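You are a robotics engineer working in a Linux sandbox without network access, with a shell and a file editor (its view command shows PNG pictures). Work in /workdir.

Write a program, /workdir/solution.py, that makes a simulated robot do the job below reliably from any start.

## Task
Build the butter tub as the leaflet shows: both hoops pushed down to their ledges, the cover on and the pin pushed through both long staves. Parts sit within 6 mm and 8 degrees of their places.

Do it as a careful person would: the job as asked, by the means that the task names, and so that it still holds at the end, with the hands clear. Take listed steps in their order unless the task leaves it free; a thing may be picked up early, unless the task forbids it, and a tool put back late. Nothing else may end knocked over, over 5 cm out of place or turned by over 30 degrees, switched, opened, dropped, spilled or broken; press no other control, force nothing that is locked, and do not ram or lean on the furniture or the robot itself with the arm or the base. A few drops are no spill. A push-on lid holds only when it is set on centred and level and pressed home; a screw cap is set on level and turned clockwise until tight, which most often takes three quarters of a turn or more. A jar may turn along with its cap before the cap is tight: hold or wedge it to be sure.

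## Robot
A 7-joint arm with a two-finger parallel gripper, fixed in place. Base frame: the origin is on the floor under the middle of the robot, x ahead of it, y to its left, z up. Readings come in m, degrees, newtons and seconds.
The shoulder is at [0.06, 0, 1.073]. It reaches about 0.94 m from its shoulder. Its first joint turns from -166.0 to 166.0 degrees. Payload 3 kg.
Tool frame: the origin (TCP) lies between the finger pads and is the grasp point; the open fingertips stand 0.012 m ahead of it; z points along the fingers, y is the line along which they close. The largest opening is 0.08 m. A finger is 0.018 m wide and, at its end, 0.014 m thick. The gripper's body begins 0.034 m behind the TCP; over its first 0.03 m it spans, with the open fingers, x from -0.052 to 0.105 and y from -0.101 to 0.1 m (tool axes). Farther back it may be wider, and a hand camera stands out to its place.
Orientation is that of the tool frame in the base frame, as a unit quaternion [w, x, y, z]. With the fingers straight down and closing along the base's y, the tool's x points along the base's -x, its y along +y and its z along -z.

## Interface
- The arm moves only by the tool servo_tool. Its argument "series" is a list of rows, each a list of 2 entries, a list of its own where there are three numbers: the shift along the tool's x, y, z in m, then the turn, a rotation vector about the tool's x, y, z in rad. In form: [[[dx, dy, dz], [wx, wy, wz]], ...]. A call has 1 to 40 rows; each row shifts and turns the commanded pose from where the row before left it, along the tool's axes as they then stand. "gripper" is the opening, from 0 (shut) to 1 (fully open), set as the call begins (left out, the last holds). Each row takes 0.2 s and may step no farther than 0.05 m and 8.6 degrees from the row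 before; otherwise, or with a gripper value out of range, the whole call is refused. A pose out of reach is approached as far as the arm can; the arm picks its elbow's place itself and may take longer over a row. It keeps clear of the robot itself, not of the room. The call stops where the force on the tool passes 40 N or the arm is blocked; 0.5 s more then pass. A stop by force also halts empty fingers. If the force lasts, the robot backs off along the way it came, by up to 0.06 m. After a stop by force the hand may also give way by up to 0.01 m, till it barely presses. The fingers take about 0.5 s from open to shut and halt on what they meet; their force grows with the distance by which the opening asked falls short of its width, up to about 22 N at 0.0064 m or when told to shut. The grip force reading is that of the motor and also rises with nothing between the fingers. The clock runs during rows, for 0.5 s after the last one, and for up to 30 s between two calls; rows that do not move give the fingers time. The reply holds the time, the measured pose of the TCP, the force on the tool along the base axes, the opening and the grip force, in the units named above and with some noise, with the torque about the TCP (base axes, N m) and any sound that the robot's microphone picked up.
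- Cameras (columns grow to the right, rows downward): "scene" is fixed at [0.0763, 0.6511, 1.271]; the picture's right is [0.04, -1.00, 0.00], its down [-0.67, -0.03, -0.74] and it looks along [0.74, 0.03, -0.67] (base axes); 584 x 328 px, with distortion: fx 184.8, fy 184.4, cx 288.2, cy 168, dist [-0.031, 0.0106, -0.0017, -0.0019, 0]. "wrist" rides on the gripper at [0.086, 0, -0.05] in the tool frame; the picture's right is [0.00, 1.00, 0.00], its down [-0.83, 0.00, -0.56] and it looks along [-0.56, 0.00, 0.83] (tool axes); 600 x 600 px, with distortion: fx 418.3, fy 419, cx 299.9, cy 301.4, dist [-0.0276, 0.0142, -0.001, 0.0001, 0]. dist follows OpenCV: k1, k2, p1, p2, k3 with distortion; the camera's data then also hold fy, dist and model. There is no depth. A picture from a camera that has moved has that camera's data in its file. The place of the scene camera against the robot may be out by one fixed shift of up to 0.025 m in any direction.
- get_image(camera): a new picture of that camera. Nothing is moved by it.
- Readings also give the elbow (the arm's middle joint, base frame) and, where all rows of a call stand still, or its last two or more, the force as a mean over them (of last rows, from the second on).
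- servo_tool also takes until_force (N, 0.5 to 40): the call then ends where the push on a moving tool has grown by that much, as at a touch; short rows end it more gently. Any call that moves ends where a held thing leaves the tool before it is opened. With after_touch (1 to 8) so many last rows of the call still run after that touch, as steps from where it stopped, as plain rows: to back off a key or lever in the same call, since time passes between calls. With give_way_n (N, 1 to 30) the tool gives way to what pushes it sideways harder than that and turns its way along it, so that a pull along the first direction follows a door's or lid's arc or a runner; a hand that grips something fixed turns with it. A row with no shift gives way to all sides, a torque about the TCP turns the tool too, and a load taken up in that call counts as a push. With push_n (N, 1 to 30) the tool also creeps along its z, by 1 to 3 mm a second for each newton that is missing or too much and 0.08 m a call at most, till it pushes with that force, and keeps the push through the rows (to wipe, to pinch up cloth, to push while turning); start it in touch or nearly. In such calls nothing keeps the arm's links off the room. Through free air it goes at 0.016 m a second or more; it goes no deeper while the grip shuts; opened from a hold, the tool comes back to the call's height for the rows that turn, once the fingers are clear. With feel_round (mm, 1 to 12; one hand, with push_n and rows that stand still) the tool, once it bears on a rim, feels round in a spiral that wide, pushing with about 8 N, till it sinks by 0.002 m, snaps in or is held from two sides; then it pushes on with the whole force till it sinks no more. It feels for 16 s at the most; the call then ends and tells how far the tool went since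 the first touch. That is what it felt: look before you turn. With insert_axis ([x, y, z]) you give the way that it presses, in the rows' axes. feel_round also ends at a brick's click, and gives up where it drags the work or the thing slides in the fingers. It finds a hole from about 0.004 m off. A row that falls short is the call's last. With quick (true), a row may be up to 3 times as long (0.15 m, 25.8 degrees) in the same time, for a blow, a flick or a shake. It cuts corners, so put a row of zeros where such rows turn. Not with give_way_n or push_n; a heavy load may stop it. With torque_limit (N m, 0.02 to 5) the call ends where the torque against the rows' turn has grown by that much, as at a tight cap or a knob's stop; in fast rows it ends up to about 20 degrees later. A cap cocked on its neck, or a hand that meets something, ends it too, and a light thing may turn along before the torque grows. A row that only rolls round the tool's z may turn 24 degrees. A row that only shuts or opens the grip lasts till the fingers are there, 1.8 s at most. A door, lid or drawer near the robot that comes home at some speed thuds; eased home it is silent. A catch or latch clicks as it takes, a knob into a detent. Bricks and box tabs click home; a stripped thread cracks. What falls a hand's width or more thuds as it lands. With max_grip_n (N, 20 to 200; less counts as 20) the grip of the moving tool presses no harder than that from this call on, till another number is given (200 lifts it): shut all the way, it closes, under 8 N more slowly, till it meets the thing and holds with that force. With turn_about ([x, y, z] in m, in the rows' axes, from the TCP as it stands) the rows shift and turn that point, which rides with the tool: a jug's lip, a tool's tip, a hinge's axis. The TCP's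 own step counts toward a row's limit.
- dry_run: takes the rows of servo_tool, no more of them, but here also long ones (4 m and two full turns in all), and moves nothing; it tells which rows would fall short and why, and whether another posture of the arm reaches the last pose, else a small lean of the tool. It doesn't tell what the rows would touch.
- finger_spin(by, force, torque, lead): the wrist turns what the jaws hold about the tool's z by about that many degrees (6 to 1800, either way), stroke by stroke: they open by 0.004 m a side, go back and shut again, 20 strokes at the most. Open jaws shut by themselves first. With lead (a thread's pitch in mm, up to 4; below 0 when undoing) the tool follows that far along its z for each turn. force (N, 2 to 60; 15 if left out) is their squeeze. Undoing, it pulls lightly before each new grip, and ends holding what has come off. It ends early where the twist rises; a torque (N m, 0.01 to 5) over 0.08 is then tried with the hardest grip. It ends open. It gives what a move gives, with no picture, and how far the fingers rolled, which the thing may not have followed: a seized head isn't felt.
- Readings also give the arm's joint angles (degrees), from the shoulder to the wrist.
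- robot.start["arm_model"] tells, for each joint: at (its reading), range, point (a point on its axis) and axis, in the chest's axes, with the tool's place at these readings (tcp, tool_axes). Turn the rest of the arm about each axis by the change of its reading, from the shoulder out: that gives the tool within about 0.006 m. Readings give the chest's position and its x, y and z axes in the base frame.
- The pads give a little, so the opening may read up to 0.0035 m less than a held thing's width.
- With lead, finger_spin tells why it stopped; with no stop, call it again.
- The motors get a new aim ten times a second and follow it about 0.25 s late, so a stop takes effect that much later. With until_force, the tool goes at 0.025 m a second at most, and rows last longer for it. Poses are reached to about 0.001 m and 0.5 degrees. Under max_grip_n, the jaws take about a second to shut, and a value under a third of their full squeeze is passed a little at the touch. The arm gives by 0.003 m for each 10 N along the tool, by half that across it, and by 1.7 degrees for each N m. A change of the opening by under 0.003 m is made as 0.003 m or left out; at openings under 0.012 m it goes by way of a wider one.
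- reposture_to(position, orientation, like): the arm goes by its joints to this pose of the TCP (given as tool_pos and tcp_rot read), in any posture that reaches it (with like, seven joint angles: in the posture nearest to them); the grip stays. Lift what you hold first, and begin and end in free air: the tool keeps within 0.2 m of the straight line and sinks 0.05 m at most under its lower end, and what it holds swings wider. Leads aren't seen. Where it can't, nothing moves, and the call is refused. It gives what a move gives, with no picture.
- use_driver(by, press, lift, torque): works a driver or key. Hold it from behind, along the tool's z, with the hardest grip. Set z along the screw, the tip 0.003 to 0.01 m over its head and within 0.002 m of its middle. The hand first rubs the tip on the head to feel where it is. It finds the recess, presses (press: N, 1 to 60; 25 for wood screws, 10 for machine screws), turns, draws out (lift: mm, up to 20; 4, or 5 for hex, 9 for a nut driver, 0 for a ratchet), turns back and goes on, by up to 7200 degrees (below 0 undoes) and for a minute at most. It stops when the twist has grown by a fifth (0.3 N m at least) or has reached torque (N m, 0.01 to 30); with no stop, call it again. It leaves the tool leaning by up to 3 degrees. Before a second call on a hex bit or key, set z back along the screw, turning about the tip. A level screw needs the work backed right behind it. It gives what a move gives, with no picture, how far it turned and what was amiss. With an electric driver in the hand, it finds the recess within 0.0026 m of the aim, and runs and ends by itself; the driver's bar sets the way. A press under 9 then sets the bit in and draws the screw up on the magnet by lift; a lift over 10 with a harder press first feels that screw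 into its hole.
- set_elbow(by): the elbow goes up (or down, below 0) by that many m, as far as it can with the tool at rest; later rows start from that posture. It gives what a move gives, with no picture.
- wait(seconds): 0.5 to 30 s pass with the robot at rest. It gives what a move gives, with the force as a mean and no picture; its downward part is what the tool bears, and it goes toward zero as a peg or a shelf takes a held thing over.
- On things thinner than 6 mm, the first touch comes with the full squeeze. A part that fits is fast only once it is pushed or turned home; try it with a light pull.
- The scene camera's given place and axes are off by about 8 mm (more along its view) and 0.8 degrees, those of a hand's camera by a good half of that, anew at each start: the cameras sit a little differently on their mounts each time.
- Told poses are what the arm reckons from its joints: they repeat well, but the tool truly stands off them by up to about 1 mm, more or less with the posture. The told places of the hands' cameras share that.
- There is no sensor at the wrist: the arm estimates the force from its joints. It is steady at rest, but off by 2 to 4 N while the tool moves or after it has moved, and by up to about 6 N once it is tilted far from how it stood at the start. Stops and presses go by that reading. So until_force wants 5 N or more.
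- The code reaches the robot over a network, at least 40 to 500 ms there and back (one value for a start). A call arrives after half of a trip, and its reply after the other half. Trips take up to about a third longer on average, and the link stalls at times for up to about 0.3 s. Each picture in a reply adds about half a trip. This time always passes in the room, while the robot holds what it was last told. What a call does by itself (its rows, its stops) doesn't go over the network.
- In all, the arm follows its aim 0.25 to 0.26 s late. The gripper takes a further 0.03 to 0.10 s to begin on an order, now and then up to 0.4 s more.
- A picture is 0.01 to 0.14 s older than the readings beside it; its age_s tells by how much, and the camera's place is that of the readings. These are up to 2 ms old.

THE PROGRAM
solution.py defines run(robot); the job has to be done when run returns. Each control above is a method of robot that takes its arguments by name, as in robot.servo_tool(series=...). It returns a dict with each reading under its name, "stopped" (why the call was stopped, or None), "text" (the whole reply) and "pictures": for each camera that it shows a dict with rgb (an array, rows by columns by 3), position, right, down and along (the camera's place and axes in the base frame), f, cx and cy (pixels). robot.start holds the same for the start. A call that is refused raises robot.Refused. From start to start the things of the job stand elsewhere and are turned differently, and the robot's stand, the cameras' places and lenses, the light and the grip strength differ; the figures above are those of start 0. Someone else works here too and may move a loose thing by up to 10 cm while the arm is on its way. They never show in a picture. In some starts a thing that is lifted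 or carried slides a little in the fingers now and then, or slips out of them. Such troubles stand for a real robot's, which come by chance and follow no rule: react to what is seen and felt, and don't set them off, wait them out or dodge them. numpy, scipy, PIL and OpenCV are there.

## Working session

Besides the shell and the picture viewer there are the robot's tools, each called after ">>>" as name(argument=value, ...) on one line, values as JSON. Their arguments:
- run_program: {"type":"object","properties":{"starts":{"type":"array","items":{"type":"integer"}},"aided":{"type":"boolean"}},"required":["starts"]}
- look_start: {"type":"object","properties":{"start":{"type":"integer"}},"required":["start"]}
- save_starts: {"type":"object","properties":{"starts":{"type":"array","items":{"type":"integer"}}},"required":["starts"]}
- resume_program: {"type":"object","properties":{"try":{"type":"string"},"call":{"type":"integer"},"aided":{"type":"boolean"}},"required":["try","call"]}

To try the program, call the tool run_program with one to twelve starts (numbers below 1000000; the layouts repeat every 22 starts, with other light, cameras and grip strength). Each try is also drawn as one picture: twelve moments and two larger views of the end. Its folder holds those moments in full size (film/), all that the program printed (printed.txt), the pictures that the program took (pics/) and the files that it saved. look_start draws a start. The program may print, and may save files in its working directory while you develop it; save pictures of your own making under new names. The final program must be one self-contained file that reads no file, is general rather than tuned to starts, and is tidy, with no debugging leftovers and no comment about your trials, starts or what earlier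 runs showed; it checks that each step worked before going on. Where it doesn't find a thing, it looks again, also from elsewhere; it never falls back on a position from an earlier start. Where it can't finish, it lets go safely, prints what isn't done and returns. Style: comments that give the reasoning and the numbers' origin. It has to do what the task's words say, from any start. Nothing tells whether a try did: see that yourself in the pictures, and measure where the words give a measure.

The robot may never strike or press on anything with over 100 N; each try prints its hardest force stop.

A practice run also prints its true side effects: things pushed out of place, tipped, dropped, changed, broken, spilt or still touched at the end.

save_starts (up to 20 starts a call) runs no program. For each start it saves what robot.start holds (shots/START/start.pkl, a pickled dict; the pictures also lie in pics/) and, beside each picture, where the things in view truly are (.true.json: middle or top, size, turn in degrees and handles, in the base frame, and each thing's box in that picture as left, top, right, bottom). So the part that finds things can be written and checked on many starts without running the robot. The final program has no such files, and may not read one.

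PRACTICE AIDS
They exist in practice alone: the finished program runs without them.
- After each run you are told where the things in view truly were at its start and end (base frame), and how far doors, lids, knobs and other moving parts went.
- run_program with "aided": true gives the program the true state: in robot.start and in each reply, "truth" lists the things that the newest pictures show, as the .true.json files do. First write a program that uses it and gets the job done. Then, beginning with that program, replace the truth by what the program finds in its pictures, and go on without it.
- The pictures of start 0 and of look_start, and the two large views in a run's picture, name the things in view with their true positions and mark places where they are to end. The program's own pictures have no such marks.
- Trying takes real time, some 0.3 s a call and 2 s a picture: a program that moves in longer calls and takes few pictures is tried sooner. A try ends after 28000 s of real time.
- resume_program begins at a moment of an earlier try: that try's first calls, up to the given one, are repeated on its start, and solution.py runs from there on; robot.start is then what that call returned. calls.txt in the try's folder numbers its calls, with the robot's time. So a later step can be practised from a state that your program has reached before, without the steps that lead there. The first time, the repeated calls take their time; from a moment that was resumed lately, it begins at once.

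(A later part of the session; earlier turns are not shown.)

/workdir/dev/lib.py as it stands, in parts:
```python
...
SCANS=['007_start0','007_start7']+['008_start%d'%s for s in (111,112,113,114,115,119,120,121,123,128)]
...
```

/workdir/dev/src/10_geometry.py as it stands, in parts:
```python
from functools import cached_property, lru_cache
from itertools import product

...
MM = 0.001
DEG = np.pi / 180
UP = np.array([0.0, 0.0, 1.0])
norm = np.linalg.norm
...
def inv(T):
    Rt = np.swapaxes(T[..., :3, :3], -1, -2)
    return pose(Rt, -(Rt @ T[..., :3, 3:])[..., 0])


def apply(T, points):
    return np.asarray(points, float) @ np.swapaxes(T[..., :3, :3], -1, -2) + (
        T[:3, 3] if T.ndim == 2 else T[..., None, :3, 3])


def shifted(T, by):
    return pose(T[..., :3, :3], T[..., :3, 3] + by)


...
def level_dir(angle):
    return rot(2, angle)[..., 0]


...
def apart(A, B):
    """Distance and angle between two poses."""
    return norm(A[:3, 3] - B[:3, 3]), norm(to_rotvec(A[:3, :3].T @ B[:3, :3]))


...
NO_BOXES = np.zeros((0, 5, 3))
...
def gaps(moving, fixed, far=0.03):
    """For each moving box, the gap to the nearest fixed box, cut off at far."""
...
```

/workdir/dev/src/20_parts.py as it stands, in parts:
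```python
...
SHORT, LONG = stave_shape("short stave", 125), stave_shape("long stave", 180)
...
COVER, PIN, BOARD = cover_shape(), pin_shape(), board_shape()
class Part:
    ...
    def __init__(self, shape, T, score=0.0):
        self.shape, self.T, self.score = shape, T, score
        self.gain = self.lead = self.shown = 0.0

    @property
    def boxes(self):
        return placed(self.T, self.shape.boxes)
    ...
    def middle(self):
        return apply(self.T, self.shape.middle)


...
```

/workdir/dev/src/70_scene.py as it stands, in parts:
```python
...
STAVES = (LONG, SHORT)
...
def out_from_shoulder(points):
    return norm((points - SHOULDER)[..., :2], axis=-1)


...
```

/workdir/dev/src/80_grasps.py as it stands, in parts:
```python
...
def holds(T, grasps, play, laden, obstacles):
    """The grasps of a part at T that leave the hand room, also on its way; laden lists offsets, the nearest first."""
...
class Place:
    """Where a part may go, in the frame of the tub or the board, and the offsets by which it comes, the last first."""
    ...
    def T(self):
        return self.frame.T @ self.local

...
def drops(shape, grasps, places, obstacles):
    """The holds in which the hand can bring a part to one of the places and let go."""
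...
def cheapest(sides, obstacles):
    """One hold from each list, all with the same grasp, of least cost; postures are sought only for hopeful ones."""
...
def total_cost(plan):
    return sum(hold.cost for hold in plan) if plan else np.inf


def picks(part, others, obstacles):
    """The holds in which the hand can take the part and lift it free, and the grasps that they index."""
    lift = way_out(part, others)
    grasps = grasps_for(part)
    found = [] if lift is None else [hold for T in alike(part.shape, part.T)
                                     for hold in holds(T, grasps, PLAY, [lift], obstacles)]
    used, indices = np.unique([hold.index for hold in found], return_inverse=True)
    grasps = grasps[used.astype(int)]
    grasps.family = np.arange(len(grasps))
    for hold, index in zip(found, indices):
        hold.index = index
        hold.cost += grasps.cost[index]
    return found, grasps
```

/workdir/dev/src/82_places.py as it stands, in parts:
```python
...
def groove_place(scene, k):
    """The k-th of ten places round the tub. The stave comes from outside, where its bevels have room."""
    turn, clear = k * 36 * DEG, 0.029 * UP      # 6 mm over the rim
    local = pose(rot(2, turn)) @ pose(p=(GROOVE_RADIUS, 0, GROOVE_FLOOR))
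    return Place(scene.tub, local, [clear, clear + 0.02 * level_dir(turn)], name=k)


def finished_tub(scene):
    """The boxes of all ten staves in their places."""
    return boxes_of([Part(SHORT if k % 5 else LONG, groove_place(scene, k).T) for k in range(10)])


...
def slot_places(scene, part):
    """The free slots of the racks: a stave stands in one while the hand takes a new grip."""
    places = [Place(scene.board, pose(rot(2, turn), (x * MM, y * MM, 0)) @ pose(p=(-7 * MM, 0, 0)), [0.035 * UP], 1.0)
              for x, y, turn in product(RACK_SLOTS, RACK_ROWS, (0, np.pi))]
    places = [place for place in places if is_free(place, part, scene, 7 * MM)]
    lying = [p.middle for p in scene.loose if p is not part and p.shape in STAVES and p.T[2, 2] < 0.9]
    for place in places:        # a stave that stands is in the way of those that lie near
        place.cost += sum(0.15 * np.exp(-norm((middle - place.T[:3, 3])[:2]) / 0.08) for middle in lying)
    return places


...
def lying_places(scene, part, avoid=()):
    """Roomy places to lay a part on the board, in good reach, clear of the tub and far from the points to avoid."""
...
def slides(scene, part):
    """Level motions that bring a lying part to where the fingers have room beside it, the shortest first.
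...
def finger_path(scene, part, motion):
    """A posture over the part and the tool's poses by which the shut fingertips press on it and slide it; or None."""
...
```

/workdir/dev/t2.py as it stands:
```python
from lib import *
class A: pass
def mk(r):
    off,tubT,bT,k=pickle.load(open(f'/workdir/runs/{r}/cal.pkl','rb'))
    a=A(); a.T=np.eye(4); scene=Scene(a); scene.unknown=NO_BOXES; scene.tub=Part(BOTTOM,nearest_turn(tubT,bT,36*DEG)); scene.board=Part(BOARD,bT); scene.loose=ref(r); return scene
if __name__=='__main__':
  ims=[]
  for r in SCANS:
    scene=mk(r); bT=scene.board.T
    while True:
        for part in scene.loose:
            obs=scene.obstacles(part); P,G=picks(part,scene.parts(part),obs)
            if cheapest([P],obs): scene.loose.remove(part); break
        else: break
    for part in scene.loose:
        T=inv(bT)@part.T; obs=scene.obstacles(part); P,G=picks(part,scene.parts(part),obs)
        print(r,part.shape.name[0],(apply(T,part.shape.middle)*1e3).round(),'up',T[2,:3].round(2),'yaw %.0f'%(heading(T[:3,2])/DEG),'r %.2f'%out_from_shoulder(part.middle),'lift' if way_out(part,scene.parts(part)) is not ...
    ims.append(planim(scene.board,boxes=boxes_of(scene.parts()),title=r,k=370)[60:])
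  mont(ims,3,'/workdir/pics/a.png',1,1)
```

View /workdir/start0/pics/000_scene.png

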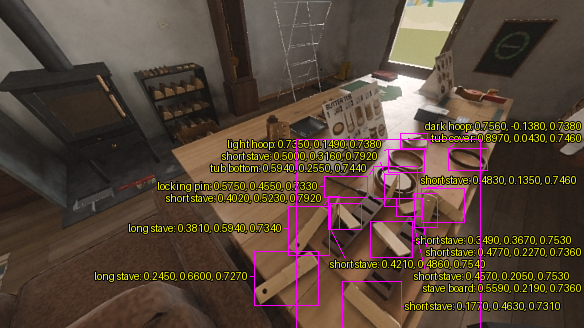

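```bash
cd /workdir/dev; python3 - <<'EOF'
import re
p='src/10_geometry.py'; s=open(p).read()
s=s.replace("from functools import cached_property, lru_cache\n","from contextlib import contextmanager\nfrom functools import cached_property, lru_cache\n")
open(p,'w').write(s)
p='src/20_parts.py'; s=open(p).read()
s=s.replace("""        self.gain = self.lead = self.shown = 0.0
""","""        self.gain = self.lead = self.shown = 0.0
        self.failed = []        # grasps that did not hold, as tool poses in the part's frame
        self.shoves = 0         # how often it was moved only to make room
""")
open(p,'w').write(s)
p='src/80_grasps.py'; s=open(p).read()
s=s.replace("""        hold.cost += grasps.cost[index]
    return found, grasps""","""        hold.cost += grasps.cost[index]
        for failed in part.failed:
            distance, angle = apart(part.T @ failed, hold.T @ hold.grasp)
            hold.cost += 1.5 * np.exp(-distance / 0.02 - angle / (40 * DEG))
    return found, grasps""")
open(p,'w').write(s)
p='src/82_places.py'; s=open(p).read()
s=s.replace("""    return Place(scene.tub, local, [clear, clear + 0.02 * level_dir(turn)], name=k)""",
"""    outside = clear + 0.02 * level_dir(turn)
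    return Place(scene.tub, local, [clear, outside, outside + 0.02 * UP], name=k)""")
s=s.replace("[0.035 * UP], 1.0)","[0.045 * UP], 1.0)")
s=s.replace("""    for place in places:        # a stave that stands is in the way of those that lie near
        place.cost += sum(0.15 * np.exp(-norm((middle - place.T[:3, 3])[:2]) / 0.08) for middle in lying)
""","""    for place in places:        # a stave that stands is in the way of those that lie near
        place.cost += sum(0.15 * np.exp(-norm((middle - place.T[:3, 3])[:2]) / 0.08) for middle in lying)
        place.cost += 6 * max(0, out_from_shoulder(place.T[:3, 3]) - 0.66)
""")
open(p,'w').write(s)
EOF
cat > src/84_plans.py <<'EOF'
# ------------------------------------------------------------------ choosing the next move


class Move:
    """A part to be carried by a plan (the holds to take it and to set it down), or to be slid by a motion."""

    def __init__(self, part, plan=None, motion=None, end=None, sinks=False):
        self.part, self.plan, self.motion, self.sinks = part, plan, motion, sinks
        self.end = plan[-1].T if plan else end


@contextmanager
def supposing(part, T):
    actual, part.T = part.T, T
    try:
        yield
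    finally:
        part.T = actual


def carry(scene, part, places, then=None, extra=NO_BOXES):
    """The best move of the part to one of the places after which then() holds. With places None, any way to take it."""
    obstacles = np.concatenate([scene.obstacles(part), extra])
    starts, grasps = picks(part, scene.parts(part), obstacles)
    if not starts or places is None:
        plan = cheapest([starts], obstacles)
        return plan and Move(part, plan)
    ends = drops(part.shape, grasps, places() if callable(places) else places, obstacles)
    for _ in range(5):
        plan = cheapest([starts, ends], obstacles)
        if not plan:
            break
        with supposing(part, plan[1].T):
            if then is None or then():
                return Move(part, plan)
        ends = [hold for hold in ends if apart(hold.T, plan[1].T)[0] > 0.02 or apart(hold.T, plan[1].T)[1] > 20 * DEG]
    return None


def slide(scene, part, then):
    """The shortest slide of a lying part after which then() holds."""
    if hasattr(part.shape, "radius") or (part.shape is not COVER and abs(part.T[2, 2]) > 0.5):
        return None
    refused = []
    for motion, end, sinks in slides(scene, part):
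        if len(refused) < 40 and all(np.any(np.greater(apart(end, T), (0.02, 14 * DEG))) for T in refused):
            with supposing(part, end):
                good = then()
            if good and finger_path(scene, part, motion):
                return Move(part, motion=motion, end=end, sinks=sinks)
            refused.append(end)
    return None


def stations(scene, part):
    """Where a part can wait: a stave in a slot, the others on the board."""
    return slot_places(scene, part) if part.shape in STAVES else lying_places(scene, part)


def first(moves):
    return next(filter(None, moves), None)


def uppermost(parts):
    return sorted(parts, key=lambda p: 0.02 * len(p.failed) - p.middle[2])


def moves_toward(scene, parts, goals):
    """Ever longer ways to bring one of the parts to a goal; the first move of each, or None."""
    def ready(part):
        return carry(scene, part, goals)

    def nearly_ready(part):
        return carry(scene, part, lambda: goals + stations(scene, part))

    for part in parts:
        yield ready(part)
    for part in parts:
        yield carry(scene, part, lambda: stations(scene, part), lambda: ready(part))
    for part in (p for p in parts if p.shape in STAVES):
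        yield carry(scene, part, lambda: lying_places(scene, part), lambda: nearly_ready(part))


def set_aside(scene, part, avoid, then=None):
    """A move that takes a part well away from a point."""
    def away(places):
        for place in places:
            place.cost += 2 * np.exp(-norm((place.T[:3, 3] - avoid)[:2]) / 0.12)
        return [place for place in places if norm((apply(place.T, part.shape.middle) - part.middle)[:2]) > 0.03]

    return ((part.shape in STAVES and carry(scene, part, lambda: away(slot_places(scene, part)), then))
            or carry(scene, part, lambda: away(lying_places(scene, part, [avoid])), then))


def neighbours(scene, part, reach=0.14):
    """The loose parts round a part, the nearest first; those that were moved before come later."""
    near = [(gaps(part.boxes, other.boxes, reach).min(), other) for other in scene.loose if other is not part]
    return [other for gap, other in sorted(near, key=lambda n: n[0] + 0.04 * n[1].shoves)
            if gap < reach and other.shoves < 3]


def moves_to_free(scene, parts):
    """Moves that let the hand get at one of the parts: by sliding it, or by taking its neighbours away."""
    def shove(other, part, then=None):
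        move = set_aside(scene, other, part.middle, then)
        other.shoves += bool(move)
        return move

    shut_in = [part for part in parts if not carry(scene, part, None)] or parts
    for part in shut_in:
        for other in neighbours(scene, part)[:4]:
            with supposing(other, shifted(other.T, UP)):
                helps = carry(scene, part, None)
            if helps:
                yield shove(other, part, lambda: carry(scene, part, None))
    for part in shut_in:
        for other in neighbours(scene, part, 2 * MM):
            if other.middle[2] > part.middle[2]:
                yield shove(other, part)
        yield slide(scene, part, lambda: carry(scene, part, None))
    for part in shut_in:
        for other in neighbours(scene, part):
            yield shove(other, part)
    for part in shut_in:
        for other in neighbours(scene, part, 0.05):
            yield slide(scene, other, lambda: carry(scene, other, None))


def next_move(scene, shape, goals):
    parts = uppermost(p for p in scene.loose if p.shape is shape)
    return first(moves_toward(scene, parts, goals)) or first(moves_to_free(scene, parts))


def clearing_move(scene):
    """Before the staves go in: a move for a part that they would touch, or would shut in."""
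    tub = finished_tub(scene)
    for part in uppermost(p for p in scene.loose if p.shoves < 2):
        gap = gaps(part.boxes, tub, 0.15).min()
        if gap < 0.025 or (gap < 0.15 and not carry(scene, part, None, extra=tub)):
            move = set_aside(scene, part, scene.tub.middle, lambda: carry(scene, part, None, extra=tub))
            if not move and gap < 0.05:
                move = slide(scene, part, lambda: gaps(part.boxes, tub).min() > 0.025 and carry(scene, part, None, extra=tub))
            if move:
                part.shoves += 1
                return move
    return None
EOF
cat > t.py <<'EOF'
from t2 import *
for r in (sys.argv[1:] or SCANS):
    scene=mk(r); bT=scene.board.T; log=[]; t0=time.time()
    def d(p,T): T=inv(bT)@T; m=(apply(T,p.shape.middle)*1e3); return f"({m[0]:.0f},{m[1]:.0f},{m[2]:.0f})"
    def do(m,tag):
        pl=m.plan[1].place if m.plan else None
        log.append(f"{tag}{m.part.shape.name[0]}{d(m.part,m.part.T)}>"+('slide'+d(m.part,m.end) if pl is None else f'G{pl.name}' if pl.name is not None else 'slot' if m.end[2,2]>.99 and m.part.shape in STAVES else 'lay'+d(m.part,m.end))+(f' c{total_cost(m.plan):.1f}' if m.plan else ''))
        m.part.T=m.end
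        if pl is not None and pl.name is not None: scene.loose.remove(m.part); scene.built[pl.name]=m.part
    while (m:=clearing_move(scene)): do(m,'*')
    for n in range(40):
        todo=[k for k in (0,5,1,2,3,4,6,7,8,9) if k not in scene.built]
        if not todo: break
        shape=SHORT if todo[0]%5 else LONG
        if not any(p.shape is shape for p in scene.loose): log.append('none left'); break
        m=next_move(scene,shape,[groove_place(scene,k) for k in (todo[:1] if shape is SHORT else [k for k in todo if k%5==0])])
        if not m: log.append('STUCK '+' '.join(p.shape.name[0]+d(p,p.T) for p in scene.loose)); break
        do(m,'')
    print(r,len(log),'moves %.0fs'%(time.time()-t0),' | '.join(log),flush=True)
EOF
(python3 t.py 007_start0 007_start7 008_start111 008_start112 008_start113 008_start114 > o1.txt 2>&1 &  python3 t.py 008_start115 008_start119 008_start120 008_start121 008_start123 008_start128 > o2.txt 2>&1; wait); cat o1.txt o2.txt
```

```text
007_start0 20 moves 13s *s(-110,-23,63)>slot c1.3 | *s(6,-164,16)>slide(57,-185,7) | l(-391,90,4)>G5 c1.9 | l(-534,39,-3)>G0 c0.9 | s(-375,-135,62)>G1 c0.9 | s(-326,54,62)>G2 c0.1 | s(-287,41,25)>slot c1.9 | s(-375,5,62)>G3 c0.1 | s(-253,-94,23)>slot c2.0 | s(-375,5,62)>G4 c0.9 | s(-62,-133,23)>slot c1.7 | s(-265,5,62)>G6 c1.2 | s(57,-185,7)>slot c2.1 | s(-375,5,62)>G7 c0.1 | s(-442,-148,1)>slot c2.5 | s(-375,-135,62)>G8 c0.1 | s(-64,-102,7)>slide(-64,-114,6) | s(-64,-114,6)>lay(140,-125,6) c3.4 | s(140,-125,6)>slot c2.6 | s(-375,-135,62)>G9 c0.9
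007_start7 19 moves 7s *s(-107,-9,7)>slot c3.1 | l(-370,-9,36)>G0 c0.6 | l(-437,25,3)>slot c2.7 | l(-155,-135,90)>G5 c0.1 | s(-375,-135,63)>G1 c0.9 | s(-210,-135,62)>G2 c0.1 | s(-265,-135,62)>G3 c0.1 | s(-200,-30,28)>slot c1.9 | s(-155,-135,63)>G4 c0.9 | s(-339,-85,20)>slide(-119,-77,7) | s(-119,-77,7)>slot c2.6 | s(-155,-135,63)>G6 c1.2 | s(-417,-80,6)>slot c2.1 | s(-265,-135,62)>G7 c0.2 | s(-259,78,6)>slide(-259,90,6) | s(-259,90,6)>lay(265,-175,6) c3.1 | s(265,-175,6)>slot c2.5 | s(-155,-135,63)>G8 c0.1 | STUCK s(-239,144,-3)
008_start111 19 moves 8s *s(-156,-64,6)>slide(-139,-81,6) | l(-331,99,6)>G5 c1.8 | l(-452,3,-5)>slide(-487,-12,-5) | l(-487,-12,-5)>slot c2.4 | l(-155,-135,90)>G0 c0.1 | s(-328,-145,65)>G1 c0.9 | s(-182,75,63)>G2 c0.2 | s(-322,-89,54)>G3 c0.2 | s(-268,-96,45)>slot c1.7 | s(-265,5,63)>G4 c0.9 | s(-416,-100,23)>slot c2.2 | s(-155,-135,62)>G6 c1.1 | s(-243,83,7)>slot c2.3 | s(-265,-135,63)>G7 c0.4 | s(-483,-147,2)>slot c2.4 | s(-320,-135,63)>G8 c0.1 | s(-139,-81,6)>lay(365,-25,6) c3.6 | s(365,-25,6)>slot c2.3 | s(-320,5,63)>G9 c0.9
008_start112 18 moves 8s l(-375,5,90)>G0 c0.1 | l(-402,-55,5)>slot c2.4 | l(-265,5,90)>G5 c0.1 | s(-281,-57,63)>G1 c0.9 | s(-404,59,63)>G2 c0.1 | s(-408,2,63)>G3 c0.1 | s(-170,-95,26)>slot c1.8 | s(-265,-135,63)>G4 c0.9 | s(-163,-47,24)>slot c2.5 | s(-265,-135,63)>G6 c1.3 | s(-440,-136,2)>slot c2.9 | s(-320,-135,63)>G7 c0.2 | s(-362,102,6)>lay(215,-50,6) c3.1 | s(215,-50,6)>slot c2.4 | s(-320,-135,63)>G8 c0.1 | s(-202,75,6)>slide(-197,86,6) | s(-197,86,6)>slot c2.4 | s(-320,-135,63)>G9 c0.9
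008_start113 20 moves 7s *s(-112,-10,63)>slot c1.4 | *s(-144,89,6)>slide(-113,163,-4) | l(-377,-131,26)>G5 c0.8 | l(-497,-174,-2)>slot c2.2 | l(-155,-135,90)>G0 c0.1 | s(-375,5,62)>G1 c0.9 | s(-208,93,62)>G2 c0.1 | s(-300,-90,25)>slot c1.8 | s(-375,-135,62)>G3 c0.1 | s(-240,-95,24)>slot c1.7 | s(-375,-135,62)>G4 c0.9 | s(128,-126,6)>slot c2.5 | s(-375,-135,62)>G6 c1.4 | s(-346,102,6)>slot c2.5 | s(-375,-135,62)>G7 c0.1 | s(-113,163,-4)>slot c3.5 | s(-375,-135,62)>G8 c0.1 | s(-446,2,-1)>slide(-481,-12,-4) | s(-481,-12,-4)>slot c2.2 | s(-375,-135,62)>G9 c0.9
008_start114 20 moves 8s *s(-146,-59,6)>slide(-137,-81,6) | l(-190,62,21)>G0 c0.9 | l(-540,-35,-3)>G5 c2.1 | s(-326,-75,63)>G1 c0.9 | s(-261,-30,28)>slot c1.7 | s(-265,5,63)>G2 c0.1 | s(-383,53,21)>slot c1.9 | s(-265,5,63)>G3 c0.1 | s(-252,132,5)>slot c1.8 | s(-375,-135,63)>G4 c0.9 | s(-372,125,3)>slot c3.0 | s(-265,-135,63)>G6 c1.5 | s(-519,-90,0)>slot c2.1 | s(-320,5,63)>G7 c0.1 | s(-137,-81,6)>lay(240,-125,6) c3.5 | s(240,-125,6)>slot c2.2 | s(-375,-135,63)>G8 c0.1 | s(-450,-139,-1)>slide(-485,-154,-4) | s(-485,-154,-4)>slot c2.1 | s(-375,-135,63)>G9 c0.9
008_start115 22 moves 11s *s(-43,-120,6)>lay(290,-175,6) c3.7 | *s(-119,101,6)>slot c3.3 | l(-213,-19,29)>G0 c1.2 | l(-523,19,-5)>lay(215,-25,5) c3.5 | l(215,-25,5)>slot c2.3 | l(-210,-135,90)>G5 c0.1 | s(-276,-78,63)>G1 c0.9 | s(-320,-135,63)>G2 c0.1 | s(-387,14,29)>slot c2.0 | s(-265,-135,62)>G3 c0.1 | s(-120,-100,22)>slot c2.6 | s(-320,-135,62)>G4 c0.9 | s(290,-175,6)>slot c2.5 | s(-155,-135,63)>G6 c1.3 | s(-437,-89,6)>slot c1.9 | s(-265,-135,63)>G7 c0.2 | s(116,-126,6)>lay(165,-150,6) c3.3 | s(165,-150,6)>slot c2.6 | s(-155,-135,63)>G8 c0.1 | s(-322,102,6)>lay(165,-150,6) c3.5 | s(165,-150,6)>slot c2.5 | s(-320,-135,63)>G9 c0.9
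008_start119 18 moves 8s l(-331,79,90)>G0 c0.1 | l(-175,-113,37)>slot c2.5 | l(-155,5,90)>G5 c0.1 | s(-265,-135,63)>G1 c0.9 | s(-308,-67,63)>G2 c0.1 | s(-212,-72,63)>G3 c0.1 | s(-115,17,63)>slot c1.3 | s(-320,-135,62)>G4 c0.9 | s(-155,-122,29)>slot c2.0 | s(-375,-135,62)>G6 c1.6 | s(-298,53,23)>slot c1.6 | s(-375,-135,62)>G7 c0.1 | s(-419,58,6)>lay(340,-175,6) c3.3 | s(340,-175,6)>slot c2.2 | s(-375,-135,62)>G8 c0.1 | s(-410,-45,6)>lay(340,-175,6) c3.1 | s(340,-175,6)>slot c2.1 | s(-375,-135,62)>G9 c0.9
008_start120 19 moves 8s *s(-36,-78,30)>slot c2.1 | l(-445,25,13)>G0 c0.6 | l(-405,90,4)>slot c2.4 | l(-265,-135,90)>G5 c0.1 | s(-379,-158,63)>G1 c1.0 | s(-265,5,62)>G2 c0.1 | s(-382,-106,50)>G3 c0.5 | s(-339,-116,29)>slot c1.9 | s(-375,-135,62)>G4 c0.9 | s(-158,-156,29)>slot c2.0 | s(-320,-135,62)>G6 c1.4 | s(-278,88,6)>slot c3.1 | s(-320,-135,62)>G7 c0.2 | s(-483,-81,-4)>slot c2.7 | s(-320,5,62)>G8 c0.1 | s(-195,-60,6)>slide(-140,-60,6) | s(-140,-60,6)>lay(165,-100,6) c3.8 | s(165,-100,6)>slot c2.4 | s(-320,-135,62)>G9 c0.9
008_start121 19 moves 6s *s(-136,-53,7)>lay(340,-175,6) c3.5 | l(-341,24,32)>G0 c0.7 | l(-533,-7,-3)>G5 c1.8 | s(-111,-107,63)>G1 c0.9 | s(-259,-0,29)>slot c1.9 | s(-155,-135,63)>G2 c0.1 | s(-407,-23,26)>slot c1.8 | s(-155,-135,63)>G3 c0.1 | s(-379,-75,7)>slot c2.3 | s(-375,5,63)>G4 c0.9 | s(-159,88,7)>slot c2.9 | s(-375,-135,63)>G6 c1.4 | s(340,-175,6)>slot c2.2 | s(-375,-135,63)>G7 c0.2 | s(-284,128,3)>slot c2.5 | s(-375,-135,63)>G8 c0.1 | s(-436,127,5)>lay(215,-75,7) c2.8 | s(215,-75,7)>slot c1.9 | s(-375,-135,63)>G9 c0.9
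008_start123 17 moves 7s *s(-72,-27,34)>slot c2.0 | *s(34,-111,7)>slot c2.9 | l(-336,-126,29)>G0 c1.3 | l(-205,117,7)>G5 c1.8 | s(-196,-88,63)>G1 c0.9 | s(-375,-135,62)>G2 c0.1 | s(-375,5,62)>G3 c0.1 | s(-440,-132,53)>G4 c0.9 | s(-239,40,25)>slot c1.9 | s(-375,-135,62)>G6 c1.6 | s(-429,57,7)>slot c1.8 | s(-210,-135,62)>G7 c0.7 | s(-438,-54,5)>slot c2.1 | s(-375,-135,62)>G8 c0.1 | s(-324,74,10)>slide(-320,85,6) | s(-320,85,6)>slot c2.1 | s(-375,-135,62)>G9 c0.9
008_start128 26 moves 12s *s(-162,-66,7)>slide(-162,-78,6) | l(-477,-68,6)>G0 c1.1 | s(-506,-36,-3)>lay(265,-175,7) c3.2 | l(-487,41,3)>slide(-487,41,-3) | l(-487,41,-3)>G5 c1.8 | s(-316,10,29)>slot c2.1 | s(-265,-135,62)>G1 c0.9 | s(265,-175,7)>slot c2.3 | s(-210,-135,62)>G2 c0.1 | s(-443,-128,2)>slot c2.9 | s(-320,-135,62)>G3 c0.1 | s(-337,96,7)>lay(140,-125,7) c3.0 | s(140,-125,7)>slot c2.3 | s(-265,-135,62)>G4 c0.9 | s(-162,-78,6)>lay(140,-125,6) c3.8 | s(140,-125,6)>slot c2.5 | s(-210,-135,63)>G6 c1.2 | s(-335,-69,7)>slide(-373,-72,7) | s(-373,-72,7)>slot c2.5 | s(-265,-135,62)>G7 c0.2 | s(-212,101,7)>slide(-201,181,-4) | s(-201,181,-4)>slot c5.0 | s(-320,-135,62)>G8 c0.1 | s(-216,60,18)>slide(-216,84,7) | s(-216,84,7)>slot c2.7 | s(-210,-135,63)>G9 c0.9
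```

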